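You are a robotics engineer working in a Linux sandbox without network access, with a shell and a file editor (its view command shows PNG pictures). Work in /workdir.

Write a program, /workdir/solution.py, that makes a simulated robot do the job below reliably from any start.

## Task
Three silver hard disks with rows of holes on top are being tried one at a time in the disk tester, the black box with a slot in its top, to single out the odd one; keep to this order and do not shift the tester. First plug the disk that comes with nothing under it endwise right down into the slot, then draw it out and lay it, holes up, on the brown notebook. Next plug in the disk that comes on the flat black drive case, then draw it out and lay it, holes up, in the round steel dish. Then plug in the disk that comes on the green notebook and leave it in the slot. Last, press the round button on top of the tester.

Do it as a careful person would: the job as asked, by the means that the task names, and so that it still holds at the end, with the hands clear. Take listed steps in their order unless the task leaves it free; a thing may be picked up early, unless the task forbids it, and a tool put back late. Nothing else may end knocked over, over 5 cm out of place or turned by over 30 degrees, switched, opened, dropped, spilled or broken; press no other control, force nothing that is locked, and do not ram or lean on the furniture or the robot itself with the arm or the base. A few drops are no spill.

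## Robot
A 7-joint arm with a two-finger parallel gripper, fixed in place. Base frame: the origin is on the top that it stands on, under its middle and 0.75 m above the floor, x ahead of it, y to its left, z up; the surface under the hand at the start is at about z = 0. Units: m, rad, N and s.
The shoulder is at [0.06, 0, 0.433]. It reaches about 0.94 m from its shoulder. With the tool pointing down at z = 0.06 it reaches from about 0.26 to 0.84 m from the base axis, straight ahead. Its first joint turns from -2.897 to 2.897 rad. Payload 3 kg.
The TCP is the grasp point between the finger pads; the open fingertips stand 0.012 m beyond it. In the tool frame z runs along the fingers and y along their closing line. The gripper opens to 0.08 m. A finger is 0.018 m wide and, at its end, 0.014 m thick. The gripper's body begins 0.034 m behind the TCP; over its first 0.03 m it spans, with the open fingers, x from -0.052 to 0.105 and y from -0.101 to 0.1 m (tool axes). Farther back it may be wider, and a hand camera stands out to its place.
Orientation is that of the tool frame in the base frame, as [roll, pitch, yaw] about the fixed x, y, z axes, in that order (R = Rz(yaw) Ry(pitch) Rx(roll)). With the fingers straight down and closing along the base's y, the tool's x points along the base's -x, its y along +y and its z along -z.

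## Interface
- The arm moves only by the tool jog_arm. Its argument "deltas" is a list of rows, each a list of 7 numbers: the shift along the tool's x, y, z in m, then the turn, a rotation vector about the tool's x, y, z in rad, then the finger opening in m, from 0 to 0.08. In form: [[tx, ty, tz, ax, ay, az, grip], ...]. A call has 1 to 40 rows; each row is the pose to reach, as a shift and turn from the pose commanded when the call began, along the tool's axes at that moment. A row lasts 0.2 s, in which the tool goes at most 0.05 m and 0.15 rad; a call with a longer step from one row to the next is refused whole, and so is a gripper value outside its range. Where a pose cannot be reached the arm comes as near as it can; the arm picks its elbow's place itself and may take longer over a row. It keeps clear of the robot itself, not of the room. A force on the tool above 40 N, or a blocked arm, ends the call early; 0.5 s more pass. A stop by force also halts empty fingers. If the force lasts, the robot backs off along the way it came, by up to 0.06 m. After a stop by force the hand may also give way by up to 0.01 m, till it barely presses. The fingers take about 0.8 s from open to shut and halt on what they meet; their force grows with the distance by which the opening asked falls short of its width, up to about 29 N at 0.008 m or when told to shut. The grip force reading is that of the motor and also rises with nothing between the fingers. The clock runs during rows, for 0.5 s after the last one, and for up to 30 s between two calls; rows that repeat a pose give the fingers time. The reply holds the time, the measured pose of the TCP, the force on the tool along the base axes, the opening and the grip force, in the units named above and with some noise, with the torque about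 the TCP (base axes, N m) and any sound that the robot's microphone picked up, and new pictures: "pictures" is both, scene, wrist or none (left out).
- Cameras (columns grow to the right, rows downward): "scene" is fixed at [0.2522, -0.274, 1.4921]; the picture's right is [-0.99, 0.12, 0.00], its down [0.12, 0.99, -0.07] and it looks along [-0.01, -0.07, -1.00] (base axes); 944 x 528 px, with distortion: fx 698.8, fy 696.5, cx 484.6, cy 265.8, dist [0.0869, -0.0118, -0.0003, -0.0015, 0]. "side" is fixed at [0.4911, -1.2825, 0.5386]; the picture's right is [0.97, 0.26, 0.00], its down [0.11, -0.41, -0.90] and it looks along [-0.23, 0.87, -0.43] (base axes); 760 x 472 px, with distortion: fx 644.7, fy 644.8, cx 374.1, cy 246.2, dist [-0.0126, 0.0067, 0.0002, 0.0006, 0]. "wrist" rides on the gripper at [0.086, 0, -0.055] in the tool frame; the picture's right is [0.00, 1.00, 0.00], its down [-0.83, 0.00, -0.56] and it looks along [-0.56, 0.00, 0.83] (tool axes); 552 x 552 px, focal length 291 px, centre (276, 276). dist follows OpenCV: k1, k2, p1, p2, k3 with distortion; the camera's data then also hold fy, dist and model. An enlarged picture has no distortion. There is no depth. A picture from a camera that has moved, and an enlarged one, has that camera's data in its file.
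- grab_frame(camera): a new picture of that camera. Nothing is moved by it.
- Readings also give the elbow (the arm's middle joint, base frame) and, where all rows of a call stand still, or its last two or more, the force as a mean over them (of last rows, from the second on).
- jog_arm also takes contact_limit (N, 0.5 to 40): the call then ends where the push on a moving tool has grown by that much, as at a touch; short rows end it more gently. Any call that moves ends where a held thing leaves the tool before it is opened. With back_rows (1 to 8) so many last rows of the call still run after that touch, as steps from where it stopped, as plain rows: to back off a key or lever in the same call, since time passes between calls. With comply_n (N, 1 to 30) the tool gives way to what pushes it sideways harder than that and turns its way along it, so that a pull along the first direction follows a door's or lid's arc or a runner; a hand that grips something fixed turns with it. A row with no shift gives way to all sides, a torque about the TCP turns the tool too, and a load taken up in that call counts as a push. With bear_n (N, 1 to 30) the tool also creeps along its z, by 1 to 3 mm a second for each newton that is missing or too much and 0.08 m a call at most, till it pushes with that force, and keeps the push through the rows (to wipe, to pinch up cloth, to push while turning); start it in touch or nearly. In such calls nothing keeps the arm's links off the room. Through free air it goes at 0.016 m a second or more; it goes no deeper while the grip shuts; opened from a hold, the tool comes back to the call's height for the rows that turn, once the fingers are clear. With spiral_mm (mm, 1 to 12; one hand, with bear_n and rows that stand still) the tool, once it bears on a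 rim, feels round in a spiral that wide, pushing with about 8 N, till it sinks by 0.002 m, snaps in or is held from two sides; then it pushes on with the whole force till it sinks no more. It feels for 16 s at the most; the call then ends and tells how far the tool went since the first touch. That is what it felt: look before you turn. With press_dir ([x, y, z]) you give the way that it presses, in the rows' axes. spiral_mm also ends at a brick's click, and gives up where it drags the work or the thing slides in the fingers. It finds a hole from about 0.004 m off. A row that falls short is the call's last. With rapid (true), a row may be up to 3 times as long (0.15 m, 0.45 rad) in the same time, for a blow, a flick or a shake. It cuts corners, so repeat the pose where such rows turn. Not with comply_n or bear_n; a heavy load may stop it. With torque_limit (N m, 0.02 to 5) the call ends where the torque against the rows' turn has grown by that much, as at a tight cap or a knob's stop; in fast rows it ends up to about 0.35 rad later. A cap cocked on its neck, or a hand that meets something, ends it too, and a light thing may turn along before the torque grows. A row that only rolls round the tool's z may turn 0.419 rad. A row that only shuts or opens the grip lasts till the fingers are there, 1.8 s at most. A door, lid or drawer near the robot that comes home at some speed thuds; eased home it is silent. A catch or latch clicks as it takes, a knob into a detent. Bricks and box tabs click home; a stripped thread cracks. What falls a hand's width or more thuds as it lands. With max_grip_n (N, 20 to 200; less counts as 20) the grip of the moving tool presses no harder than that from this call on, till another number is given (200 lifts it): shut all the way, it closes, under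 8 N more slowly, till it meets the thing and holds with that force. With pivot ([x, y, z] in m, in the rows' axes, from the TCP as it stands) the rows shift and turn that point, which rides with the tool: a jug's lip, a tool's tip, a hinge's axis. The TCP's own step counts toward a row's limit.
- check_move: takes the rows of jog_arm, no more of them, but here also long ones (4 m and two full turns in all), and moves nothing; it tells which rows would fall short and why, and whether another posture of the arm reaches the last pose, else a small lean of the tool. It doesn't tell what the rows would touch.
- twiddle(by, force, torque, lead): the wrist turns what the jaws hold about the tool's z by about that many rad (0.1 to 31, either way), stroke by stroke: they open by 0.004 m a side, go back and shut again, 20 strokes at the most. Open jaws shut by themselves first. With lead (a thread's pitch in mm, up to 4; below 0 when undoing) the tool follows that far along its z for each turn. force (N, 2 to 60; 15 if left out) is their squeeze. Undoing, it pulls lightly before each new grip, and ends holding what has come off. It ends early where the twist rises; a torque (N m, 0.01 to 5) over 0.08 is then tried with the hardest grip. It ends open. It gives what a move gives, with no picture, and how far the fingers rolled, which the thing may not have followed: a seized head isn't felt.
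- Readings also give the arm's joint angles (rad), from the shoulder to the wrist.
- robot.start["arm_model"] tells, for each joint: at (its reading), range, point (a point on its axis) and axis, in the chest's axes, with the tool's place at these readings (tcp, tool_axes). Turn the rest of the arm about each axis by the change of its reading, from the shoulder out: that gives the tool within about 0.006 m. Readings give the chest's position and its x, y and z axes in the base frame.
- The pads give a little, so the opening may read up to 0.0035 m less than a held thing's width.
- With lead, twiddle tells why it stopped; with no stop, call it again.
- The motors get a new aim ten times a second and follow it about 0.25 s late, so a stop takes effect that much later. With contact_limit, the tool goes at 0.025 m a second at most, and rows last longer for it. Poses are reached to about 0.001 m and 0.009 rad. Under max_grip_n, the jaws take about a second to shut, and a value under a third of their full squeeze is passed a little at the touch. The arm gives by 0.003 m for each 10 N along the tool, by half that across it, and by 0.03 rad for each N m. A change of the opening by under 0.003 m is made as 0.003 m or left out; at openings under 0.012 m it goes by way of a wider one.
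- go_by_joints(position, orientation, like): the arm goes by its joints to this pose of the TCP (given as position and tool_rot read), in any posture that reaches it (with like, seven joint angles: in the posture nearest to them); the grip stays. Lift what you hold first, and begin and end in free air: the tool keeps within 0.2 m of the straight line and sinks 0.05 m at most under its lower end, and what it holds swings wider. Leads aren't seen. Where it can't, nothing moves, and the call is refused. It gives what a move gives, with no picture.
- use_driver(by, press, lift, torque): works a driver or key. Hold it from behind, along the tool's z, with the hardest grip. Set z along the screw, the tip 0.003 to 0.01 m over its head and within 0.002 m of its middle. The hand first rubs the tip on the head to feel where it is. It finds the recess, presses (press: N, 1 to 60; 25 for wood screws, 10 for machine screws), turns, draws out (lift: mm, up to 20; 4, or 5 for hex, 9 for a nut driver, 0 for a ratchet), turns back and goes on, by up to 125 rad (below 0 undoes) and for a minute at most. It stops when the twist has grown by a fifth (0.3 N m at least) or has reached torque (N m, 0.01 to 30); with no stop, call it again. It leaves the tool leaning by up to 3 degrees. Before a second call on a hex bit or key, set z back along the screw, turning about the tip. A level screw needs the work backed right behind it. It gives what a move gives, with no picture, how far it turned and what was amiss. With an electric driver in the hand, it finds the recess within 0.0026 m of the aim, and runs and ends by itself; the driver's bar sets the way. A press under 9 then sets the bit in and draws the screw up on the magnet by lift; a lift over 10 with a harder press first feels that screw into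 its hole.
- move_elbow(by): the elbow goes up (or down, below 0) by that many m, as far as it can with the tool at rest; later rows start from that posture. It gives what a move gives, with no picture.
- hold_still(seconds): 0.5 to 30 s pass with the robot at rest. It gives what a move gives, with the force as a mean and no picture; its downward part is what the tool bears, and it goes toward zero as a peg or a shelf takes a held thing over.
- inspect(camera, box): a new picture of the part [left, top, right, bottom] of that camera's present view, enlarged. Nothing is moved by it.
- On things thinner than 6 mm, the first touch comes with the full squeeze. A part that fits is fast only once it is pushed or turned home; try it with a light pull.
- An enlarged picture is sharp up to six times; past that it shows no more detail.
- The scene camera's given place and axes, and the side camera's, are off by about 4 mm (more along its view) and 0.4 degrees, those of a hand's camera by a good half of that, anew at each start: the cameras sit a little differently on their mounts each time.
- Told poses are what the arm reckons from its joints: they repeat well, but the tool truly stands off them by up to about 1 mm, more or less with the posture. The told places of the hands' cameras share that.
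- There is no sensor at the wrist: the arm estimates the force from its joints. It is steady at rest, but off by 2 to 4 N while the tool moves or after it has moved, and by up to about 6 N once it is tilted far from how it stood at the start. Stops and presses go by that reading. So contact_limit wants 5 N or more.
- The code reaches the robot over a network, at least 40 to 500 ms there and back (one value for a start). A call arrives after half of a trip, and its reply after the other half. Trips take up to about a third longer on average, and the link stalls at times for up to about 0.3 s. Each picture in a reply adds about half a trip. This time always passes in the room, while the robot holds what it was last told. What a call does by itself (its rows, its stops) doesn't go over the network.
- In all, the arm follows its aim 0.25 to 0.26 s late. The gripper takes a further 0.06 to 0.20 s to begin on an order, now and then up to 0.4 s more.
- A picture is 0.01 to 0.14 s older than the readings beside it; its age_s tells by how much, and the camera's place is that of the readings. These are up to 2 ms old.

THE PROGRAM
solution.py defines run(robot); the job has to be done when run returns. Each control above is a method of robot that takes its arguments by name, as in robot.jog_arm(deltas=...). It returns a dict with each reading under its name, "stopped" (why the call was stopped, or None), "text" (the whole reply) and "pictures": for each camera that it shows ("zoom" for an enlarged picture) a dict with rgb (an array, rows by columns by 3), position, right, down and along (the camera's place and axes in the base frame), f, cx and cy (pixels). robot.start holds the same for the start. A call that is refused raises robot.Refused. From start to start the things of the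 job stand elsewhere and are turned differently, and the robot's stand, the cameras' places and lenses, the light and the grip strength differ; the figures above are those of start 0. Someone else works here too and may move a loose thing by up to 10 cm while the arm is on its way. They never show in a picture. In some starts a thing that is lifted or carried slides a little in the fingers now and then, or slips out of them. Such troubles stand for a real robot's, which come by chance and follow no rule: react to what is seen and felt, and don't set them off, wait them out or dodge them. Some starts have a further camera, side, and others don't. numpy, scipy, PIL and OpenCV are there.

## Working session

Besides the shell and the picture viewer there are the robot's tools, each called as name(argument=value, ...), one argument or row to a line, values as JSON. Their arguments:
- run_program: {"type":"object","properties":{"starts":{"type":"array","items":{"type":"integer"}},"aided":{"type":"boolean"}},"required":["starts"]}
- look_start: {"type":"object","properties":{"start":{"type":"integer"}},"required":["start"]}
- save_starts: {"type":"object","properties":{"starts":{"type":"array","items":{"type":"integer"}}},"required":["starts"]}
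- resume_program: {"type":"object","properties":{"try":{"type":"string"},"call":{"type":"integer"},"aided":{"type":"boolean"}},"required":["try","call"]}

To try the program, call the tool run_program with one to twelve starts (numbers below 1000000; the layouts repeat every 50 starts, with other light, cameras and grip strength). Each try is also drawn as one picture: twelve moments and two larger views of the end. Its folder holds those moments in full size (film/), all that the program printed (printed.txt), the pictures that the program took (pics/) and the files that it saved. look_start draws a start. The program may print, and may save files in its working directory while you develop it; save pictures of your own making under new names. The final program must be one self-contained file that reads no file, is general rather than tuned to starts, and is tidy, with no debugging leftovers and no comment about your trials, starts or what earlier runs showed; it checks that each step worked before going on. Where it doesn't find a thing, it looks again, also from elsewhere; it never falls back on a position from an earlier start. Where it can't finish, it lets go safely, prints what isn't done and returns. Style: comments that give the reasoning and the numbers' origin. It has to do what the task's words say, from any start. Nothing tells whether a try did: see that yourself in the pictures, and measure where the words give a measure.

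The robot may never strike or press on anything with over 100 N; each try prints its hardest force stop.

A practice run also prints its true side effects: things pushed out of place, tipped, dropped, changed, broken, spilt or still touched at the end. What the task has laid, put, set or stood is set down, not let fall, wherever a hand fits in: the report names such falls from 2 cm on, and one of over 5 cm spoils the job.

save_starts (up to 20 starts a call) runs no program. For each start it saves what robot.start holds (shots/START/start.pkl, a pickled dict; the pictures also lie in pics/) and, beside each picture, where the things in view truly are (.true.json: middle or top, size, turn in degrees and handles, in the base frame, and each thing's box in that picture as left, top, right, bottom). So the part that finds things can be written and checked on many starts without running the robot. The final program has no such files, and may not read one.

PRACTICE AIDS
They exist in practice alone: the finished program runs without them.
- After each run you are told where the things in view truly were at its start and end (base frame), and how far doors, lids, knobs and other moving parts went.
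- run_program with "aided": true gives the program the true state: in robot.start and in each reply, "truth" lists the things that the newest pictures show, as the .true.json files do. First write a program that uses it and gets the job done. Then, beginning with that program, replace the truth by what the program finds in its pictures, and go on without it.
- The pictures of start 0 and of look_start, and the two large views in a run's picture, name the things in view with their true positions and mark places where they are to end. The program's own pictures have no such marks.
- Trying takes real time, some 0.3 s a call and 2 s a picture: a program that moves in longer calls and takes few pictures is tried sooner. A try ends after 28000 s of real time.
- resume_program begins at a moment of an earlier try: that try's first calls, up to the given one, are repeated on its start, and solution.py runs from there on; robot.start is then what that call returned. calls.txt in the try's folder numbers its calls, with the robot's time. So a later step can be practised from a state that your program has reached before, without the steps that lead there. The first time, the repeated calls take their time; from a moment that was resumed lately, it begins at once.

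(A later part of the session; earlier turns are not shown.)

```bash
cd /workdir; cat dev/parts/30_shapes.py dev/parts/40_view.py dev/parts/50_eyes.py
```

```text
# ---------------------------------------------------------------- what the things look like
# An outline is a table of edge samples: point, tangent, normal of the face that carries the edge
# (it is seen only from that side), and shade: 1 if the inside is brighter, -1 if darker, 0 if either.
# All sizes are measured in rectified close-ups of the things.

def edge_path(face, corners, shade=0, step=0.004):
    """Samples along a polyline that runs anticlockwise round an area in the plane z = 0 of face."""
    corners = apply(face, [[x, y, 0] for x, y in corners])
    rows = []
    for a, b in zip(corners, corners[1:]):
        count = max(1, round(np.linalg.norm(b - a) / step))
        rows += [[*(a + (b - a) * (k + 0.5) / count), *unit(b - a), *face[:3, 2], shade] for k in range(count)]
    return np.array(rows)


def edge_rect(face, half_x, half_y, shade=0, step=0.004):
    signs = [(-1, -1), (1, -1), (1, 1), (-1, 1), (-1, -1)]
    return edge_path(face, [(i * half_x, j * half_y) for i, j in signs], shade, step)


def edge_ring(face, radius, count, shade=0):
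    angles = (np.arange(count + 1) + 0.5) * 2 * np.pi / count
    radius /= np.cos(np.pi / count)  # the samples are the middles of the polygon's sides
    return edge_path(face, radius * np.column_stack([np.cos(angles), np.sin(angles)]), shade, step=1)


# The disk's frame: origin in the middle of the face with the holes, z out of that face, y toward
# the connector. The body is 72 x 102 x 10 mm; a small tab sticks out at the other end.
THICK, HALF_LENGTH = 0.010, 0.051
DISK_BOX = [-0.036, -0.061, -THICK], [0.036, HALF_LENGTH, 0]
HOLES = np.array([[x, y, 0] for y in (0.032, 0.012, -0.012, -0.038) for x in (-0.011, 0, 0.011, 0.022)
                  if (x, y) != (0.022, 0.012)])
UNDERSIDE, TAB_END = axes(-X, -Z, [0, 0, -0.0095]), axes(X, -Y, [0, -HALF_LENGTH, 0])
DISK = np.vstack([edge_ring(shift(hole), 0.0035, 8, -1) for hole in HOLES] + [
    edge_rect(np.eye(4), 0.036, HALF_LENGTH),
    edge_path(np.eye(4), [(0.022, -0.052), (0.022, -0.061), (0.032, -0.061), (0.032, -0.052)], 0, 0.003),
    # From the tab's end one sees the bright edge of the bent sheet, and the darker drive 1 mm inside it.
    edge_path(TAB_END, [(0.021, 0), (-0.036, 0), (-0.036, -0.0075)], 1, 0.002),
    edge_path(TAB_END, [(-0.0353, -0.0075), (-0.0353, -0.0007), (0.021, -0.0007)], 1, 0.002),
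    edge_path(TAB_END, [(0.0353, -0.001), (0.0353, -0.0075), (0.036, -0.0075), (0.036, 0)], 1, 0.001),
    edge_path(TAB_END @ shift(-0.001 * Z), [(-0.035, -0.0095), (0.025, -0.0095)]),
    edge_rect(UNDERSIDE, 0.0355, HALF_LENGTH - 0.0005),
    edge_rect(UNDERSIDE, 0.0283, 0.0405, 1, 0.003),  # the white label
    edge_path(axes(-X, -Z), [(-0.032, -0.052), (-0.032, -0.061), (-0.022, -0.061), (-0.022, -0.052)], 1, 0.0015)])
# How a disk can rest on a level surface, as its pose over the middle of its footprint.
HOLES_UP = shift(THICK * Z)
HOLES_DOWN = turn(np.pi * Y)
UPRIGHT = axes(X, Y, [0, THICK / 2, HALF_LENGTH])

# The tester's frame: origin on the bench under the slot's middle, x along the slot, y away from the button.
TESTER_TOP, SLOT_FLOOR = 0.055, 0.020
TESTER_BOX = [-0.06, -0.055, 0], [0.06, 0.035, TESTER_TOP]
BUTTON = np.array([0.035, -0.032, 0.056])
TESTER = np.vstack([edge_rect(shift(TESTER_TOP * Z), 0.0375, 0.006, -1, 0.002),
                    edge_rect(shift([0, -0.01, TESTER_TOP - 0.003]), 0.0595, 0.0445, 0, 0.006),  # under the bevel
                    edge_ring(shift(BUTTON), 0.0078, 16, 1)])

# The brown notebook has a blue stripe, 18 mm wide, across one end.
NOTEBOOK_TOP = 0.008
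NOTEBOOK = np.vstack([edge_rect(shift(NOTEBOOK_TOP * Z), 0.05, 0.075),
                      edge_path(shift(NOTEBOOK_TOP * Z), [(-0.05, -0.057), (0.05, -0.057)])])

# The dish shows its rim and the edge of its floor. A level disk meets its sloping wall at DISK_SEAT.
DISH_RIM, DISH_RADIUS, DISK_SEAT = 0.042, 0.075, 0.022
DISH = np.vstack([edge_ring(shift(DISH_RIM * Z), DISH_RADIUS, 100), edge_ring(shift(0.0135 * Z), 0.0635, 60)])


# ---------------------------------------------------------------- seeing

class View:
    """One picture and its camera; finds outlines in it."""

    def __init__(self, picture, mount=np.eye(4)):
        self.told = axes(np.array(picture["right"]), picture["along"], picture["position"])
        self.camera = self.told @ mount
        self.focal = np.array([picture["f"], picture.get("fy", picture["f"])])
        self.centre = np.array([picture["cx"], picture["cy"]]) - 0.5
        self.lens = picture.get("dist")
        self.rgb = picture["rgb"]
        self.free = np.ones(self.rgb.shape[:2], np.uint8)
        # On a log scale an edge is equally strong in light and in shade; the 12 tames the grain in black.
        self.light = np.log(self.rgb.astype(np.float32) + 12)
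        self.slope_x, self.slope_y = self.slopes(self.light, 1.0)
        self.grain = self.directions(self.slope_x, self.slope_y)

    @staticmethod
    def slopes(image, blur):
        image = cv2.GaussianBlur(image, (0, 0), blur)
        return cv2.Sobel(image, cv2.CV_32F, 1, 0) / 8, cv2.Sobel(image, cv2.CV_32F, 0, 1) / 8

    @staticmethod
    def directions(slope_x, slope_y):
        """The edge normal at twice its angle, so that its sign drops out; of length 1 at any clear edge."""
        doubled = ((slope_x + 1j * slope_y) ** 2).mean(2)
        return doubled / ((slope_x ** 2 + slope_y ** 2).mean(2) + 0.025 ** 2)

    def pixels(self, points):
        local = (points - self.camera[:3, 3]) @ self.camera[:3, :3]
        depth = np.maximum(local[..., 2], 1e-3)
        x, y = local[..., 0] / depth, local[..., 1] / depth
        if self.lens is not None:
            k1, k2, p1, p2, k3 = self.lens
            r2 = np.minimum(x * x + y * y, 1.5)  # farther out the polynomial would fold back into the picture
            gain = 1 + k1 * r2 + k2 * r2 ** 2 + k3 * r2 ** 3
            x, y = (x * gain + 2 * p1 * x * y + p2 * (r2 + 2 * x * x), y * gain + p1 * (r2 + 2 * y * y) + 2 * p2 * x * y)
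        return np.clip(np.stack([x, y], -1) * self.focal + self.centre, -2e4, 2e4)

    @staticmethod
    def sample(image, pixels):
        pixels = np.atleast_2d(pixels).astype(np.float32)
        return cv2.remap(image, pixels if pixels.ndim == 3 else pixels[None], None, cv2.INTER_LINEAR)

    def hide(self, T, *boxes):
        """Leave out the part of the picture that is covered by the hull of boxes (low, high) in the frame T."""
        corners = apply(T, np.vstack([box_points(*box, step=1) for box in boxes]))
        cv2.fillConvexPoly(self.free, cv2.convexHull(self.pixels(corners).astype(np.int32)), 0)

    def scale(self, point):
        """Pixels per metre at a point."""
        return self.focal[0] / max((point - self.camera[:3, 3]) @ self.camera[:3, 2], 0.02)

    def facing(self, outline, T, floor=-1.0):
        """The samples above floor whose face is turned toward the camera."""
        points = apply(T, outline[:, :3])
        sight = self.camera[:3, 3] - points
        cosine = (sight * (outline[:, 6:9] @ T[:3, :3].T)).sum(1) / np.linalg.norm(sight, axis=1)
        return outline[(cosine > 0.07) & (points[:, 2] > floor)]

    def trace(self, outline, poses):
        """Pixels and inward unit normals (as complex numbers) of the samples, for one pose or a stack."""
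        R, p = poses[..., :3, :3].swapaxes(-1, -2), poses[..., None, :3, 3]
        pixels = self.pixels(outline[:, :3] @ R + p)
        ahead = self.pixels((outline[:, :3] + 1e-4 * outline[:, 3:6]) @ R + p) - pixels
        normal = ahead[..., 1] - 1j * ahead[..., 0]
        return pixels, normal / (np.abs(normal) + 1e-9)

    def edges(self, outline, T, reach):
        """For each sample the nearest strong edge across it: pixel, normal, offset, weight (0 to 1), in view."""
        pixels, normal = self.trace(outline, T)
        normal = np.column_stack([normal.real, normal.imag])
        offsets = np.arange(-int(2 * reach) - 1, int(2 * reach) + 2) / 2
        line = pixels[:, None] + offsets[:, None] * normal[:, None]
        gx, gy = self.sample(self.slope_x, line), self.sample(self.slope_y, line)
        across = gx * normal[:, :1, None] + gy * normal[:, 1:, None]
        along = gx * normal[:, 1:, None] - gy * normal[:, :1, None]
        strength = np.sqrt((across ** 2).mean(2))
        worth = np.maximum(strength - np.sqrt((along ** 2).mean(2)), 0)
        worth[across.mean(2) * outline[:, 9:] < 0] *= 0.3  # a mirroring face can invert the shade
        before, here, after = strength[:, :-2], strength[:, 1:-1], strength[:, 2:]
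        worth = worth[:, 1:-1] * ((here >= before) & (here > after))
        at = np.arange(len(outline)), (np.sqrt(worth) * np.exp(-0.7 * (offsets[1:-1] / reach) ** 2)).argmax(1)
        peak = (before - after)[at] / np.minimum((before - 2 * here + after)[at], -1e-9) / 4
        seen = self.sample(self.free, pixels)[0] > 0
        weight = seen * worth[at] ** 2 / (worth[at] ** 2 + 0.012 ** 2)
        return pixels, normal, offsets[1:-1][at[1]] + np.clip(peak, -0.5, 0.5), weight, seen

    def fit(self, outline, T, spread, floor=-1.0, start=None):
        """Pull an outline onto the edges near it. Gives (score, pose): the score is the share of the
        outline that then lies on an edge. spread: how far off T may be, along and about its own axes."""
        now = T if start is None else start
        spread, scale = np.array(spread), self.scale(T[:3, 3])
        for metres in (0.004, 0.003, 0.002, 0.0015, 0.001, 0.001, 0.0007):
            reach = max(metres * scale, 1.5 + metres * 400)
            part = self.facing(outline, now, floor)
            if len(part) < 20:
                return 0.0, T
            pixels, normal, offset, weight, seen = self.edges(part, now, reach)
            weight = weight / (1 + (2 * offset / reach) ** 2) / (0.5 * reach) ** 2
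            R = now[:3, :3].T
            points = part[:, :3] @ R + now[:3, 3]
            moves = [np.tile(a, (len(part), 1)) for a in R] + [np.cross(a, points - now[:3, 3]) for a in R]
            J = np.column_stack([((self.pixels(points + 1e-5 * m) - pixels) * normal).sum(1) / 1e-5 for m in moves])
            step = np.linalg.solve(J.T @ (weight[:, None] * J) + np.diag(spread ** -2.0),
                                   J.T @ (weight * offset) - twist(inv(T) @ now) / spread ** 2)
            now = now @ motion(step)
        tolerance = max(0.0007 * scale, 1.0)
        _, _, offset, weight, seen = self.edges(part, now, 1.5 * tolerance)
        # What is mostly hidden cannot earn a high score.
        return (weight * np.exp(-0.5 * (offset / tolerance) ** 2)).sum() / max(seen.sum(), 0.45 * len(part)), now

    def track(self, outline, T, spread, floor=-1.0, pivot=(0, 0, 0)):
        """Like fit, but from farther off: narrow a cloud of trial poses down, then fit the best of them."""
        random = np.random.default_rng(0)
        part = self.facing(outline, T, floor)
        starts, best = [T], np.zeros((1, 6))
        for share, blur in ((1.0, 0.0015), (0.35, 0.001), (0.12, 0.0006)) if len(part) else ():
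            trials = best[random.integers(len(best), size=1500)] + share * np.array(spread) * random.normal(size=(1500, 6))
            poses = np.tile(np.eye(4), (len(trials), 1, 1))
            poses[:, :3, :3] = Rotation.from_rotvec(trials[:, 3:]).as_matrix()
            poses[:, :3, 3] = trials[:, :3] + pivot - poses[:, :3, :3] @ pivot
            poses = T @ poses
            grain = np.dstack([self.grain.real, self.grain.imag]) * self.free[..., None]
            pixels, normal = self.trace(part, poses)
            found = self.sample(cv2.GaussianBlur(grain, (0, 0), max(blur * self.scale(T[:3, 3]), 0.7)), pixels)
            order = np.argsort(-((found[..., 0] - 1j * found[..., 1]) * normal ** 2).real.sum(1))
            best = trials[order[:25]]
            starts.append(poses[order[0]])
        return max((self.fit(outline, T, spread, floor, start) for start in starts), key=lambda found: found[0])

    def rectified(self, image, middle, half, cell):
        """The image as it would look from straight above if all lay in the level plane through middle."""
        ticks = np.arange(-half, half, cell)
        grid = middle + ticks[None, :, None] * X + ticks[:, None, None] * Y
        return self.sample(image, self.pixels(grid)), grid

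    def search(self, outline, rest, middle, half, count, turns=48):
        """Likely poses of a thing that rests as rest says, turned any way, within half of middle.
        The edge directions in the plane of its top are correlated with those of its outline."""
        cell = 0.002
        points, tangents = apply(rest, outline[:, :3]), outline[:, 3:6] @ rest[:3, :3].T
        upward = (outline[:, 6:9] @ rest[2, :3]) > 0.9
        height = np.median(points[upward, 2])
        top = upward & (np.abs(points[:, 2] - height) < 0.011)
        points, inward = points[top, 0] + 1j * points[top, 1], 1j * (tangents[top, 0] + 1j * tangents[top, 1])
        middle = middle + height * Z
        smooth = cv2.GaussianBlur(self.light, (0, 0), max(0.4 * cell * self.scale(middle), 0.3))
        flat, grid = self.rectified(smooth, middle, half + 0.08, cell)
        valid = cv2.erode(self.rectified(self.free, middle, half + 0.08, cell)[0], np.ones((7, 7), np.uint8))
        gx, gy = self.slopes(flat, 0.6)
        signed = (gx + 1j * gy).mean(2)
        size = (fft.next_fast_len(len(grid)),) * 2
        spectra = [fft.fft2(valid * field, size) for field in (self.directions(gx, gy), signed / (np.abs(signed) + 0.03))]
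        best, best_yaw = np.full(size, -np.inf), np.zeros(size)
        for yaw in np.arange(turns) * 2 * np.pi / turns:
            at, normal = points * np.exp(1j * yaw) / cell, inward * np.exp(1j * yaw)
            product = 0
            for spectrum, values in zip(spectra, (normal ** 2, normal * outline[top, 9])):
                stamp = np.zeros(size, np.complex64)
                np.add.at(stamp, (np.round(at.imag).astype(int), np.round(at.real).astype(int)), values)
                product = product + spectrum * fft.fft2(stamp).conj()
            score = cv2.GaussianBlur(fft.ifft2(product).real, (0, 0), 0.6)
            best_yaw[score > best] = yaw
            best = np.maximum(best, score)
        best = best[:len(grid), :len(grid)]
        best[np.abs(grid - middle).max(2) > half] = -np.inf
        poses = []
        for _ in range(count):
            i, j = np.unravel_index(best.argmax(), best.shape)
            poses.append(level(*grid[i, j] - height * Z, best_yaw[i, j]) @ rest)
            best[np.linalg.norm(grid - grid[i, j], axis=2) < 0.03] = -np.inf
        return poses

    def colour(self, points):
        """Median red, green and blue at those of the points that are in view; grey if none is."""
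        pixels = self.pixels(points)
        colours = self.sample(self.rgb, pixels)[0][self.sample(self.free, pixels)[0] > 0]
        return np.median(colours, axis=0) + 5.0 if len(colours) else np.ones(3)


class Thing:
    """One of the things of the job: its looks, how it may rest, and where it was last seen."""
    rests, turns = [np.eye(4)], 72
    spread = 0.005, 0.005, 0.002, 0.004, 0.004, 0.04  # it stands level on the bench
    least = 0.6  # seen from near by, chance edges score up to about 0.4 and the real thing 0.75 or more

    def __init__(self, name):
        self.name, self.pose, self.lost = name, None, True

    def settled(self, T):
        """The pose T with the noise taken out that the way of resting rules out."""
        return level(*T[:2, 3], T[2, 3].clip(-0.002, 0.002), yaw_of(T))

    def coloured_right(self, view, T):
        return True

    def boxes(self):
        return [(self.pose, *self.box)]


class Tester(Thing):
    outline, box = TESTER, TESTER_BOX


class Notebook(Thing):
    outline, box = NOTEBOOK, ([-0.05, -0.075, 0], [0.05, 0.075, NOTEBOOK_TOP])
    least = 0.7  # its two long sides alone make 0.5
    seat, leeway = NOTEBOOK_TOP, 0.025

    def coloured_right(self, view, T):
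        """Red over blue is about 4.5 times as high on the cover as on the stripe, under any colour cast."""
        cover, stripe = (view.colour(apply(T, [[x, y, NOTEBOOK_TOP] for x in np.linspace(-0.04, 0.04, 9) for y in ys]))
                         for ys in ((-0.04, 0.0, 0.06), (-0.066,)))
        return cover[0] / cover[2] > 2.5 * stripe[0] / stripe[2]


class Dish(Thing):
    outline, turns = DISH, 1
    least = 0.55
    seat, leeway = DISK_SEAT, 0.015

    def boxes(self):
        """Three boxes, turned against each other, cover the circle."""
        high = np.array([DISH_RADIUS, DISH_RADIUS / 2, DISH_RIM])
        return [(self.pose @ turn(k * np.pi / 3 * Z), high * [-1, -1, 0], high) for k in range(3)]


class Disk(Thing):
    outline, box, turns = DISK, DISK_BOX, 48
    rests = [raised(rest, height) for rest in (HOLES_UP, HOLES_DOWN, UPRIGHT) for height in (0.002, 0.018)]
    spread = 0.005, 0.005, 0.005, 0.08, 0.08, 0.08  # it may lean on something
    least = 0.5  # a standing disk, seen from above, shows little of its face
    home, taken = None, False  # where it came, and whether it has been taken from there

    def settled(self, T):
        for rest in (HOLES_UP, HOLES_DOWN, UPRIGHT):
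            if lean(T, rest) < 0.035:
                return pose(turn(np.cross(T[:3, :3] @ rest[2, :3], Z))[:3, :3] @ T[:3, :3], T[:3, 3])
        return T


class Eyes:
    """Takes pictures and finds things in them."""

    def __init__(self, arm):
        self.arm = arm
        self.mount = np.eye(4)  # how the hand camera truly sits, against its told place

    def view(self, camera="wrist"):
        picture = self.arm.call("grab_frame", camera=camera)["pictures"][camera]
        if camera != "wrist":
            return View(picture)
        view, inner = View(picture, self.mount), self.arm.opening / 2
        view.hide(self.arm.tool, ([-0.03, -0.1, -0.05], [0.02, 0.1, -0.034]))
        for side in (self.arm.tool, self.arm.tool @ turn(np.pi * Z)):  # each finger, from its pad to its root
            view.hide(side, ([-0.01, inner, -0.013], [0.01, inner + 0.018, 0.013]),
                      ([-0.013, inner + 0.009, -0.04], [0.013, inner + 0.04, -0.03]))
        return view

    def close_up(self, camera, view, points):
        """An enlarged picture of the part of a fixed camera's view that holds the points."""
        pixels, size = view.pixels(points), np.array(view.free.shape[::-1])
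        half = np.clip(0.7 * (np.ptp(pixels, axis=0) / size).max(), 1 / 12, 0.5) * size
        middle = np.clip((pixels.min(0) + pixels.max(0)) / 2, half, size - half)
        box = np.concatenate([middle - half, middle + half]).round().astype(int).tolist()
        return View(self.arm.call("inspect", camera=camera, box=box)["pictures"]["zoom"])

    def search(self, thing, view, camera, middle, half, taken=(), count=1):
        """Up to count places within half of middle where a picture shows the thing, as (score, pose, view),
        the best first. taken: poses that other things of the same looks are known to have."""
        guesses = [view.fit(thing.outline, T, thing.spread) for rest in thing.rests
                   for T in view.search(thing.outline, rest, middle * [1, 1, 0], half, count + len(taken) + 3, thing.turns)]
        guesses = [T for score, T in sorted(guesses, key=lambda guess: -guess[0])
                   if score > 0.25 and thing.coloured_right(view, T) and all(beside(T, P) > 0.04 for P in taken)]
        found, near_views = [], []
        for T in guesses[:6 * count + 4]:
            # A fixed camera is too far off to tell a thing from chance edges without enlarging it.
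            near = view if camera == "wrist" else next((v for P, v in near_views if beside(T, P) < 0.02), None)
            if near is None and len(near_views) < count + 3:
                near = self.close_up(camera, view, apply(T, thing.outline[:, :3]))
                near_views.append((T, near))
            if near is not None:
                found.append((*near.track(thing.outline, T, thing.spread), near))
            places = self.distinct(found, thing.least)
            if len(places) >= count and places[count - 1][0] > 0.8:
                break
        return self.distinct(found, thing.least)[:count]

    @staticmethod
    def distinct(found, least):
        places = []
        for place in sorted(found, key=lambda place: -place[0]):
            if place[0] >= least and all(beside(place[1], other[1]) > 0.04 for other in places):
                places.append(place)
        return places

    def calibrate(self, sightings):
        """Find how the hand camera sits from (view, pose) of one disk that lies on the bare bench: the
        mount is right when all views agree on a level disk, and one at about the bench's height."""
        def misses(x):
            mount, disk = motion(x[:6]), level(*x[6:])
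            rows = [twist(inv(disk) @ view.told @ mount @ inv(view.camera) @ T) / np.repeat([0.0006, 0.005], 3)
                    for view, T in sightings]
            return np.concatenate(rows + [x[:6] / np.repeat([0.003, 0.005], 3), [(x[8] - THICK) / 0.0007]])

        T = sightings[0][1]
        best = least_squares(misses, [0] * 6 + [*T[:3, 3], yaw_of(T)], loss="soft_l1", f_scale=2, x_scale=0.002)
        if np.abs(best.fun[:-7]).max() > 5:
            raise Trouble("the views of the disk do not agree")
        self.mount = motion(best.x[:6])
```

```bash
cd /workdir; sed -n 1,280p dev/parts/60_job.py
```

```text
# ---------------------------------------------------------------- grips and the workplace
# A grip is the tool's pose in the disk's frame. The fingers always close on the disk's long sides.

def grip(degrees, along, height=None):
    """The tool leans by degrees from straight onto the holes toward the connector. Without a height,
    the fingertips end 1 mm above whatever the disk lies on."""
    sin, cos = np.sin(np.radians(degrees)), np.cos(np.radians(degrees))
    height = 0.012 * cos + 0.009 * sin + 0.001 - THICK if height is None else height
    return axes(cos * Y + sin * Z, sin * Y - cos * Z, [0, along, height])


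# At 37 degrees the hand clears the bench both with the disk lying and with it standing, and the
# camera faces the holes. In the slot that grip would put the hand behind the tester, under the shelf,
# so the disk is stood on its end and taken anew from its back, with the tool 28 degrees off the vertical.
FLAT_GRIP, END_GRIP = grip(37, -0.026), grip(118, -0.029, -0.008)
BACK_GRIP = shift(-THICK * Z) @ HOLES_DOWN @ FLAT_GRIP
# For a disk that has fallen beside something, or out of reach of the usual grips.
ODD_GRIPS = [face @ end @ grip(degrees, along) for face in (np.eye(4), shift(-THICK * Z) @ HOLES_DOWN)
             for end in (np.eye(4), turn(np.pi * Z)) for degrees in (37, 10) for along in (-0.026, 0.0, 0.03)]
# The slot is keyed: the holes face away from the button. The lip at the connector adds 0.4 mm on their side.
SEATED = shift([0, -0.0004, SLOT_FLOOR]) @ UPRIGHT

# What the arm has to keep off, measured in pictures of the workplace: boxes in the base frame ...
STAND = [(np.eye(4), [-0.25, -0.135, 0], [0.16, 0.215, 0.1]), (np.eye(4), [-0.1, -0.085, 0], [0.135, 0.085, 0.5])]
LOW_THINGS = np.eye(4), [-2, -2, -1], [2, 2, 0.035]  # the layer in which small things lie about
# ... and boxes in the bench's frame, which is the tester's as it first stands.
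FURNITURE = [([-1.5, 0.018, 0.29], [0.33, 0.5, 0.345]),  # shelf
             ([-1.5, 0.1, 0.3], [0.33, 0.5, 0.62]),  # things on it
             ([-0.6, 0.0, 0], [-0.255, 0.3, 0.29]),  # loudspeaker
             ([0.295, 0.065, 0], [0.33, 0.4, 0.3]),  # the shelf's side
             ([0.35, -0.16, 0], [0.9, 0.4, 0.4]),  # cabinet
             ([-0.23, -0.135, 0], [-0.17, 0.11, 0.05]),  # power strip
             ([-0.22, -0.035, 0], [-0.12, 0.01, 0.095]),  # mains adapter and cord
             ([0.045, -0.34, 0], [0.255, -0.28, 0.019])]  # battery
OVER_SLOT = 0.045  # this far above its seat a disk clears the tester by 10 mm, and the camera the shelf by 23 mm
TOUCH = 6  # N; the force reading cannot tell less
YAWS = np.radians(np.arange(0, 360, 30))


# ---------------------------------------------------------------- the job

class Job:
    def __init__(self, robot):
        self.arm = Arm(robot)
        self.planner, self.eyes = self.arm.planner, Eyes(self.arm)
        self.fixed_cameras = [camera for camera in ("scene", "side") if camera in robot.start["pictures"]]
        self.tester, self.notebook, self.dish = Tester("the tester"), Notebook("the brown notebook"), Dish("the dish")
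        self.disks = [Disk(f"the {which} disk") for which in ("first", "second", "third")]
        self.things = [self.tester, self.notebook, self.dish, *self.disks]
        self.bench = None
        self.held, self.in_hand = None, None  # the disk in the fingers, and its pose in the tool's frame
        self.spots = []  # free, level places where a disk can be set down for a new grip
        self.blocked = []  # grips that the fingers could not get down to
        # Drawn in to 0.33 m from the base axis, the hand is clear of the shelf in any direction.
        self.drawn_in = pose(self.arm.tool[:3, :3], [*0.33 * unit(self.arm.tool[:2, 3]), 0.36])

    # ------------------------------------------------------------ getting about

    def room(self):
        return STAND + ([] if self.bench is None else [(self.bench, *box) for box in FURNITURE])

    def loose(self, *but):
        """Boxes round the things of the job, and round what the disks came on."""
        boxes = [box for thing in self.things if thing.pose is not None and thing is not self.held and thing not in but
                 for box in thing.boxes()]
        return boxes + [(disk.home, [-0.046, -0.071, -disk.home[2, 3]], [0.046, 0.061, -THICK])
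                        for disk in self.disks if disk.home is not None]

    def load(self):
        """The fingers and what they hold, as points in the tool's frame."""
        return FINGERS if self.held is None else np.vstack([FINGERS, apply(self.in_hand, box_points(*DISK_BOX))])

    def plan(self, poses, *but, now=None):
        """Cost and posture for gliding through the poses; the cost is infinite where there is no room."""
        cost, gap, joints = self.planner.posture(poses, self.room() + self.loose(*but), self.arm.joints if now is None else now)
        return (cost, joints) if gap > 0.005 else (np.inf, None)

    def over_slot(self, T):
        return self.tester.pose is not None and beside(T, self.tester.pose) < 0.06 and T[2, 3] < 0.2

    def in_front(self, T, distance=0.08):
        return shift(-distance * self.tester.pose[:3, 1]) @ T

    def rise(self):
        """Go straight up until fingers and load are clear of everything, or as far as the shelf allows."""
        heights, joints, rows = np.arange(0, 0.15, 0.005), self.arm.joints, []
        for height in heights:
            rows.append(joints := self.planner.inverse(raised(self.arm.tool, height), joints)[0][0])
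        below = self.planner.clearance(np.array(rows), self.loose() + [LOW_THINGS], self.load())
        above = self.planner.clearance(np.array(rows), self.room()[2:4]) - 0.012
        height = heights[np.minimum(np.minimum(below, above), 0.03).argmax()]
        if self.held and self.over_slot(self.arm.tool):
            # A disk comes out of its connector at about 5 N; much more would move the tester.
            if height and self.arm.lift(height, 0.005, 15):
                raise Trouble("the disk sticks in the slot")
        elif height:
            self.arm.move(raised(self.arm.tool, height), 0.02)

    def withdraw(self):
        self.rise()
        if self.over_slot(self.arm.tool):
            self.arm.move(self.in_front(self.arm.tool))

    def travel(self, poses, *but):
        """Take the tool to the first of the poses, in a posture from which it can glide through the rest.
        There is little room over the tester, so the hand goes in and out from the front, in a straight line."""
        self.withdraw()
        way = [self.in_front(poses[0])] + poses if self.over_slot(poses[0]) else poses
        for _ in range(3):
            _, joints = self.plan(way, *but)
            if joints is not None:
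                self.arm.swing(joints, way[0], self.room() + self.loose() + [LOW_THINGS], self.load())
                return self.arm.move(poses[0])
        raise Trouble("there is no room for the arm")

    def park(self, bearing):
        self.travel([turn((bearing - np.arctan2(self.drawn_in[1, 3], self.drawn_in[0, 3])) * Z) @ self.drawn_in])

    # ------------------------------------------------------------ looking

    def vantages(self, near=None):
        """Name cameras to look through, one after the other, and move the arm so that each shows more."""
        yield "scene"
        if self.bench is None:
            bearings = np.arctan2(self.drawn_in[1, 3], self.drawn_in[0, 3]) + np.array([0, 0.9, -0.9])
        else:
            bearings = yaw_of(self.bench) + np.radians([90, -25])  # to either side of the work
        for bearing in bearings:
            self.park(bearing)
            yield from self.fixed_cameras + ["wrist"]
        if self.bench is not None:
            # From 0.26 m up the hand camera shows half a metre; these views cover the bench within reach.
            places = apply(self.bench, [[0.05, -0.45, 0], [0.13, -0.16, 0], [-0.14, -0.25, 0], [-0.1, -0.15, 0]])
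            for place in ([] if near is None else [near]) + list(places):
                options = [level(*place[:2], 0.16, yaw) @ FLAT_GRIP for yaw in YAWS]
                costs = [self.plan([T])[0] for T in options]
                if np.isfinite(min(costs)):
                    self.travel([options[np.argmin(costs)]])
                    yield "wrist"

    def look_round(self, thing, count=1):
        """Search the bench for count things that look like this one, all in one picture."""
        near = None if thing.pose is None else thing.pose[:3, 3]
        for camera in self.vantages(near):
            view = self.eyes.view(camera)
            if camera == "wrist":
                middle, half = view.camera[:3, 3], 0.3
            elif near is not None:
                middle, half = near, 0.35
            else:
                middle, half = (self.drawn_in[:3, 3], 0.7) if self.bench is None else (apply(self.bench, -0.25 * Y), 0.45)
            found = self.eyes.search(thing, view, camera, middle, half, self.twins(thing), count)
            if len(found) == count:
                return found
        raise Trouble(f"{thing.name} is nowhere to be seen")

    def twins(self, thing):
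        return [other.pose for other in self.things
                if type(other) is type(thing) and other is not thing and other.pose is not None]

    def find(self, thing):
        _, T, _ = self.look_round(thing)[0]
        thing.pose, thing.lost = thing.settled(T), False

    def floor(self, T):
        """The height under which a disk at T is hidden."""
        return TESTER_TOP + 0.001 if self.over_slot(T) else -1.0

    def look(self):
        """A picture from the hand. A held disk may have slid, mostly about the line between the
        fingers, so its place in the hand is measured anew each time."""
        view = self.eyes.view()
        if self.held:
            expected = self.arm.tool @ self.in_hand
            for wider in (1, 2.5):
                spread = np.array([0.001, 0.003, 0.003, 0.1, 0.01, 0.01]) * wider
                score, T = view.track(DISK, expected, spread, self.floor(expected), inv(self.in_hand)[:3, 3])
                if score > 0.65:
                    break
            else:
                raise Trouble(f"{self.held.name} is not seen in the fingers")
            self.held.pose, self.in_hand = T, inv(self.arm.tool) @ T
            view.hide(T, DISK_BOX)
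        return view

    def sight(self, thing, view):
        """Measure a thing in a picture from the hand, also if someone has moved it by the 10 cm that
        they may. Tells how far it was from where it was thought to be."""
        guesses = [thing.pose]
        if isinstance(thing, Disk) and thing.lost and self.over_slot(thing.pose):
            guesses.append(self.tester.pose @ SEATED)
        floor = self.floor(thing.pose) if isinstance(thing, Disk) else -1.0
        found = [view.track(thing.outline, T, thing.spread, floor) for T in guesses]
        if max(score for score, _ in found) < thing.least + 0.15:
            places = self.eyes.search(thing, view, "wrist", thing.pose[:3, 3], 0.14, self.twins(thing))
            found += [place[:2] for place in places]
        score, T = max(found, key=lambda place: place[0])
        thing.lost = score < thing.least
        if thing.lost:
            raise Trouble(f"{thing.name} is not where it was")
        before, thing.pose = thing.pose, thing.settled(T)
        distance, angle = apart(before, thing.pose)
        return distance + 0.05 * angle

    def survey(self):
        """Find the things with the fixed cameras, and tell the disks apart by what they lie on."""
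        if self.bench is None:
            self.find(self.tester)
            self.bench = self.tester.pose
        if self.disks[0].pose is None:
            sample = Disk("a row of three disks")
            sample.rests, sample.spread, sample.least = [raised(HOLES_UP, 0.008)], (0.005, 0.005, 0.012, 0.01, 0.01, 0.08), 0.7
            found = self.look_round(sample, 3)
            rim = edge_rect(shift(-THICK * Z), 0.044, 0.062)[:, :3]

            def greenness(place):
                _, T, view = place
                red, green, blue = view.colour(apply(T, rim))
                return green - (red + blue) / 2

            # The greenest surround is the notebook's. The drive case, 16 mm thick, brings its disk nearer.
            on_notebook = found.pop(np.argmax([greenness(place) for place in found]))
            found = sorted(found, key=lambda place: place[1][2, 3]) + [on_notebook]
            for disk, (_, T, _), support in zip(self.disks, found, (0.0, 0.016, 0.007)):
                disk.pose = disk.home = level(*T[:2, 3], support, yaw_of(T)) @ HOLES_UP
                disk.lost = False
            self.spots.append(self.disks[0].home @ inv(HOLES_UP))
        for thing in (self.notebook, self.dish):
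            if thing.lost:
                self.find(thing)

    def calibrate(self):
        """The hand camera's told place is off by some millimetres, and the open fingers have only 4 mm
        to spare at each side of a disk. So look at the first disk from several sides."""
        disk, sightings = self.disks[0], []
        for yaw, tip in np.radians([(0, 0), (45, 0), (45, 35), (-45, 35), (-45, 0), (90, 20), (-90, 20), (180, 20)]):
            T = disk.pose @ turn(yaw * Z) @ turn(-tip * X) @ raised(FLAT_GRIP, 0.08)
            if len(sightings) < 5 and np.isfinite(self.plan([T])[0]):
                self.travel([T])
                view = self.look()
                if self.sight(disk, view) > 0.015:
                    sightings = []
                sightings.append((view, view.fit(DISK, disk.pose, disk.spread)[1]))
        if len(sightings) < 3:
            raise Trouble("too few views of the first disk")
        self.eyes.calibrate(sightings)

    # ------------------------------------------------------------ taking and setting down

    def clear_of(self, points, boxes):
        """Whether points keep out of boxes, but for the 2 mm by which these may be off."""
        return all(box_gap(points, *box).min() > -0.002 for box in boxes)

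    def approach(self, goal):
        """Tool poses from which a disk is looked at and then taken at goal."""
        return [raised(goal, OVER_SLOT if self.over_slot(goal) else 0.07), goal]

    def choose_grip(self, disk, wanted):
        """The wanted grip if there is room for it, else one from which the disk can be stood up, else any."""
        usual = [END_GRIP] if self.over_slot(disk.pose) and lean(disk.pose, UPRIGHT) < 0.3 else [wanted, FLAT_GRIP, BACK_GRIP]
        # The fingers may go into what the disk itself is in.
        boxes = [box for box in self.room() + self.loose(disk) if box_gap(disk.pose[:3, 3], *box) > 0]
        best = np.inf, None
        for rank, option in enumerate(usual + ODD_GRIPS):
            goal = disk.pose @ option
            from_above = goal[2, 2] < -0.4
            if from_above and not any(option is other for other in self.blocked):
                cost = self.plan(self.approach(goal), disk)[0] + 10 * (not self.clear_of(apply(goal, FINGERS), boxes))
                if rank < len(usual) and cost < 7:
                    return option
                best = min(best, (cost, option), key=lambda pair: pair[0])
        if best[1] is None:
            self.blocked = []
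            raise Trouble(f"there is no room to take {disk.name}")
        return best[1]

    def pick(self, disk, wanted):
        for _ in range(4):
            chosen = self.choose_grip(disk, wanted)
            poses = self.approach(disk.pose @ chosen)
```

```bash
cd /workdir; sed -n 281,560p dev/parts/60_job.py
```

```text
            if not (self.over_slot(self.arm.tool) and apart(self.arm.tool, poses[1])[0] < 0.01):
                self.travel(poses, disk)
                if self.sight(disk, self.look()) > 0.02:
                    continue
                self.arm.move(raised(disk.pose @ chosen, 0.03))
            if self.sight(disk, self.look()) < 0.006:
                break
        else:
            raise Trouble(f"{disk.name} does not stay put")
        goal = disk.pose @ chosen
        if self.arm.tool[2, 3] > goal[2, 3] + 0.02:
            self.arm.move(raised(goal, 0.025), within=0.001)
            if self.arm.lower(goal[2, 3], TOUCH + 2, 0.005, 0.003):
                if self.arm.tool[2, 3] > goal[2, 3] + 0.003:
                    self.blocked.append(chosen)
                    raise Trouble(f"something is in the way of the fingers at {disk.name}")
                self.arm.lift(0.001)
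        self.arm.fingers(SHUT)
        if not 0.066 < self.arm.opening < 0.075:
            raise Trouble(f"the fingers did not close on {disk.name}")
        self.arm.holding, self.blocked = True, []
        self.held, self.in_hand = disk, inv(self.arm.tool) @ disk.pose
        self.in_hand[1, 3] = 0  # the fingers have centred it
        if not disk.taken:
            disk.taken, disk.home = True, disk.pose
            self.spots.append(level(*(disk.pose[:3, 3] - THICK * Z), 0))
        self.rise()
        self.look()

    def release(self):
        self.held = None
        self.arm.fingers(OPEN)

    def set_down(self, goal):
        """From above goal, lower the held disk until it is borne there, and let go once it sits straight."""
        for _ in range(4):
            self.look()
            aim = goal @ inv(self.in_hand)
            self.arm.move(raised(aim, 0.01), 0.015, within=0.001)
            borne = self.arm.lower(aim[2, 3] - 0.008, TOUCH, slack=0.011)
            self.look()
            # A standing disk topples at 0.1 rad.
            if lean(self.held.pose, goal) < (0.03 if lean(goal, UPRIGHT) < 0.1 else 0.06):
                if not borne or abs(self.held.pose[2, 3] - goal[2, 3]) > 0.006:
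                    raise Trouble(f"{self.held.name} is not borne where it should be")
                self.held.pose = self.held.settled(self.held.pose)
                return self.release()
            self.arm.lift(0.015)
        raise Trouble(f"{self.held.name} keeps turning in the fingers")

    def put_aside(self, wanted):
        """Stand the held disk on a free spot, ready for the wanted grip. If the present grip does not
        allow that, lay it there, ready for a grip that does."""
        boxes, options = self.room() + self.loose(), []
        for rest, following in ((UPRIGHT, wanted), (HOLES_UP, FLAT_GRIP), (HOLES_DOWN, BACK_GRIP)):
            for spot in sorted(self.spots, key=lambda spot: spot[2, 3]):
                for goal in (spot @ turn(yaw * Z) @ rest for yaw in YAWS):
                    aim = goal @ inv(self.in_hand)
                    if aim[2, 2] < -0.3 and self.clear_of(apply(raised(goal, 0.002), box_points(*DISK_BOX)), boxes):
                        cost, joints = self.plan([raised(aim, 0.065), aim])
                        if joints is not None:
                            options.append((cost + self.plan(self.approach(goal @ following), now=joints)[0], goal))
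                cost, goal = min(options, key=lambda option: option[0], default=(np.inf, None))
                if cost < 6:
                    break
            if np.isfinite(cost):
                aim = goal @ inv(self.in_hand)
                self.travel([raised(aim, 0.065), aim])
                return self.set_down(goal)
        raise Trouble(f"there is no room to put {self.held.name} aside")

    def obtain(self, disk, wanted):
        """Get a disk into the wanted grip, however it lies now."""
        for _ in range(4):
            self.pick(disk, wanted)
            distance, angle = apart(inv(self.in_hand), wanted)
            if distance < 0.01 and angle < 0.2:
                return
            self.put_aside(wanted)
        raise Trouble(f"{disk.name} does not come into the right grip")

    def press(self, point, force, degrees, height):
        """Press straight down on a point with the shut fingertips, coming from height above it. The tool
        leans toward the front by degrees, which keeps the hand off the shelf and off a plugged disk."""
        sin, cos, back = np.sin(np.radians(degrees)), np.cos(np.radians(degrees)), self.tester.pose[:3, 1]
        aim = axes(back, sin * back - cos * Z, point) @ shift([0.009, 0, -0.012])  # the fingertips' lowest edge
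        self.withdraw()
        self.arm.fingers(SHUT)
        self.travel([raised(aim, height), aim], *self.disks)
        self.arm.move(raised(aim, 0.006), within=0.001)
        free, self.arm.clicked = self.arm.push, False
        if not self.arm.lower(aim[2, 3] - 0.008, TOUCH, 0.0015, 0.011):
            raise Trouble("the fingertips met nothing")
        if not self.arm.clicked:
            self.arm.bear(force, free)
        self.arm.move(raised(aim, height))
        self.arm.move(self.in_front(self.arm.tool))
        self.arm.fingers(OPEN)

    # ------------------------------------------------------------ the steps

    def insert(self):
        """Push the held disk down into the slot and let go. The slot leaves 1 mm to spare, so disk and
        slot are measured in one picture, in which the camera's errors cancel."""
        def aim():
            return self.tester.pose @ SEATED @ inv(self.in_hand)

        for _ in range(3):
            self.travel([self.in_front(raised(aim(), OVER_SLOT + 0.01)), raised(aim(), OVER_SLOT), aim()], self.tester)
            if self.sight(self.tester, self.look()) < 0.025:
                break
        for nudge in (0.0, 0.0005, -0.0005, 0.0):
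            self.arm.move(self.in_front(raised(aim(), OVER_SLOT), 0.02))  # from here the disk does not hide the slot
            self.sight(self.tester, self.look())
            self.arm.move(self.in_front(raised(aim(), OVER_SLOT - 0.005), nudge), 0.01, within=0.0003)
            free = self.arm.push
            self.arm.lower(aim()[2, 3] - 0.002, TOUCH + 3, 0.003, 0.01)
            # It meets its connector 4 mm short of home, and goes in at about 15 N.
            if self.arm.tool[2, 3] < aim()[2, 3] + 0.008:
                self.arm.bear(20, free)
                self.look()
                return self.release()
            self.arm.move(raised(self.arm.tool, aim()[2, 3] + OVER_SLOT - self.arm.tool[2, 3]), 0.005)
            self.look()
        raise Trouble(f"{self.held.name} does not go into the slot")

    def proud(self, disk):
        """How far a disk in the slot is seen to stand above its seat."""
        self.sight(disk, self.look())
        if beside(disk.pose, self.tester.pose @ SEATED) > 0.01 or lean(disk.pose, UPRIGHT) > 0.1:
            raise Trouble(f"{disk.name} is not in the slot")
        return disk.pose[2, 3] - (self.tester.pose @ SEATED)[2, 3]

    def plug(self, disk):
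        self.obtain(disk, END_GRIP)
        self.insert()
        if self.proud(disk) > 0.0018:
            # A weak grip slips before the connector gives, so push on the disk's end.
            self.press(apply(disk.pose, [0, -HALF_LENGTH, -THICK / 2]), 25, 28, 0.01)
            self.travel(self.approach(disk.pose @ END_GRIP), disk)
            self.arm.move(disk.pose @ END_GRIP, 0.01)
            if self.proud(disk) > 0.0028:
                raise Trouble(f"{disk.name} does not go right down")

    def lies_on(self, disk, target):
        """Whether a disk is seen to lie, holes up, on the notebook or in the dish."""
        if beside(disk.pose, target.pose) > 0.05 or lean(disk.pose, HOLES_UP) > 0.6:
            return False
        options = [level(*disk.pose[:3, 3] + 0.085 * Z, yaw) @ FLAT_GRIP for yaw in yaw_of(disk.pose) + YAWS]
        self.travel([min(options, key=lambda T: self.plan([T])[0])])
        view = self.look()
        self.sight(disk, view)
        view.hide(disk.pose, DISK_BOX)
        self.sight(target, view)
        height = disk.pose[2, 3] - THICK - target.seat
        return beside(disk.pose, target.pose) < target.leeway and lean(disk.pose, HOLES_UP) < 0.2 and abs(height) < 0.008

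    def place_on(self, target):
        """The handiest pose for the held disk in the middle of the target; along the notebook if it can be."""
        def cost(goal):
            aim = goal @ inv(self.in_hand)
            askew = abs(goal[:3, 0] @ target.pose[:3, 1]) if target is self.notebook else 0
            return self.plan([raised(aim, 0.06), aim])[0] + askew

        # With its tab, the disk's middle lies 3 mm behind that of its face.
        return min((target.pose @ level(0, 0, target.seat, yaw) @ shift(0.003 * Y) @ HOLES_UP for yaw in YAWS), key=cost)

    def lay(self, disk, target):
        if self.lies_on(disk, target):
            return
        self.obtain(disk, FLAT_GRIP)
        for _ in range(3):
            # From right above, the disk hides the target, so it is looked at from one side first.
            goal = self.place_on(target)
            asides = [goal @ shift([side * 0.11, back, 0.1]) @ inv(self.in_hand) for side in (1, -1) for back in (-0.03, -0.07)]
            self.travel([min(asides, key=lambda T: self.plan([T])[0])])
            if self.sight(target, self.look()) > 0.03:
                continue
            goal = self.place_on(target)
            aim = goal @ inv(self.in_hand)
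            self.travel([raised(aim, 0.06), aim])
            self.arm.move(raised(aim, 0.035))
            # The dish is wide enough to show round the disk, and must not be met by its rim.
            if target is self.notebook or self.sight(target, self.look()) < 0.01:
                self.set_down(shift([*(target.pose[:2, 3] - apply(goal, -0.003 * Y)[:2]), 0]) @ goal)
                break
        if self.held or not self.lies_on(disk, target):
            raise Trouble(f"{disk.name} does not lie right on {target.name}")

    def push_button(self):
        disk = self.disks[2]
        self.travel([self.in_front(raised(self.tester.pose @ SEATED @ END_GRIP, OVER_SLOT + 0.01), 0.1)])
        view = self.look()
        view.hide(disk.pose, (DISK_BOX[0], [0.036, SLOT_FLOOR + HALF_LENGTH - TESTER_TOP, 0]))
        self.sight(self.tester, view)
        self.press(apply(self.tester.pose, BUTTON), 22, 35, 0.03)
        if not self.arm.clicked:
            raise Trouble("the button did not click")

    # ------------------------------------------------------------ when something goes wrong

    def free_hand(self):
        """End with open, empty fingers; a held disk is set down first."""
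        if self.held and not self.arm.holding:
            self.held.pose, self.held.lost, self.held = self.arm.tool @ self.in_hand, True, None
        if self.held:
            try:
                self.put_aside(END_GRIP if apart(inv(self.in_hand), END_GRIP)[1] < 0.5 else FLAT_GRIP)
            except Dropped:
                return self.free_hand()
            except Trouble:
                self.arm.holding = False
                self.arm.lower(0.0, TOUCH + 2, 0.004)
                self.held.pose, self.held.lost, self.held = self.arm.tool @ self.in_hand, True, None
        self.arm.fingers(OPEN)
        self.rise()

    def recover(self):
        self.free_hand()
        for thing in self.things:
            if thing.lost and thing.pose is not None:
                try:
                    self.sight(thing, self.look())
                except Trouble:
                    self.find(thing)

    def persist(self, step, *things):
        """Try a step until it works, looking again after each failure. Tells whether it worked."""
        for attempt in range(7):
            try:
                if attempt:
                    self.recover()
                step(*things)
                return True
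            except Trouble as trouble:
                print(f"Trouble: {trouble}.")
        return False

    def stand_clear(self):
        self.free_hand()
        self.withdraw()


def run(robot):
    job = Job(robot)
    first, second, third = job.disks
    steps = [("find the things", job.survey),
             ("check the hand camera", job.calibrate),
             ("plug in the first disk", job.plug, first),
             ("lay it on the brown notebook", job.lay, first, job.notebook),
             ("plug in the second disk", job.plug, second),
             ("lay it in the dish", job.lay, second, job.dish),
             ("plug in the third disk", job.plug, third),
             ("see that the first disk is still on the notebook", job.lay, first, job.notebook),
             ("see that the second disk is still in the dish", job.lay, second, job.dish),
             ("press the button", job.push_button)]
    while steps and job.persist(*steps[0][1:]):
        steps.pop(0)
    try:
        job.stand_clear()
    except Trouble as trouble:
        print(f"The hand could not be drawn back: {trouble}.")
    print("Not done: " + "; ".join(step[0] for step in steps) + "." if steps else "The job is done.")
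```

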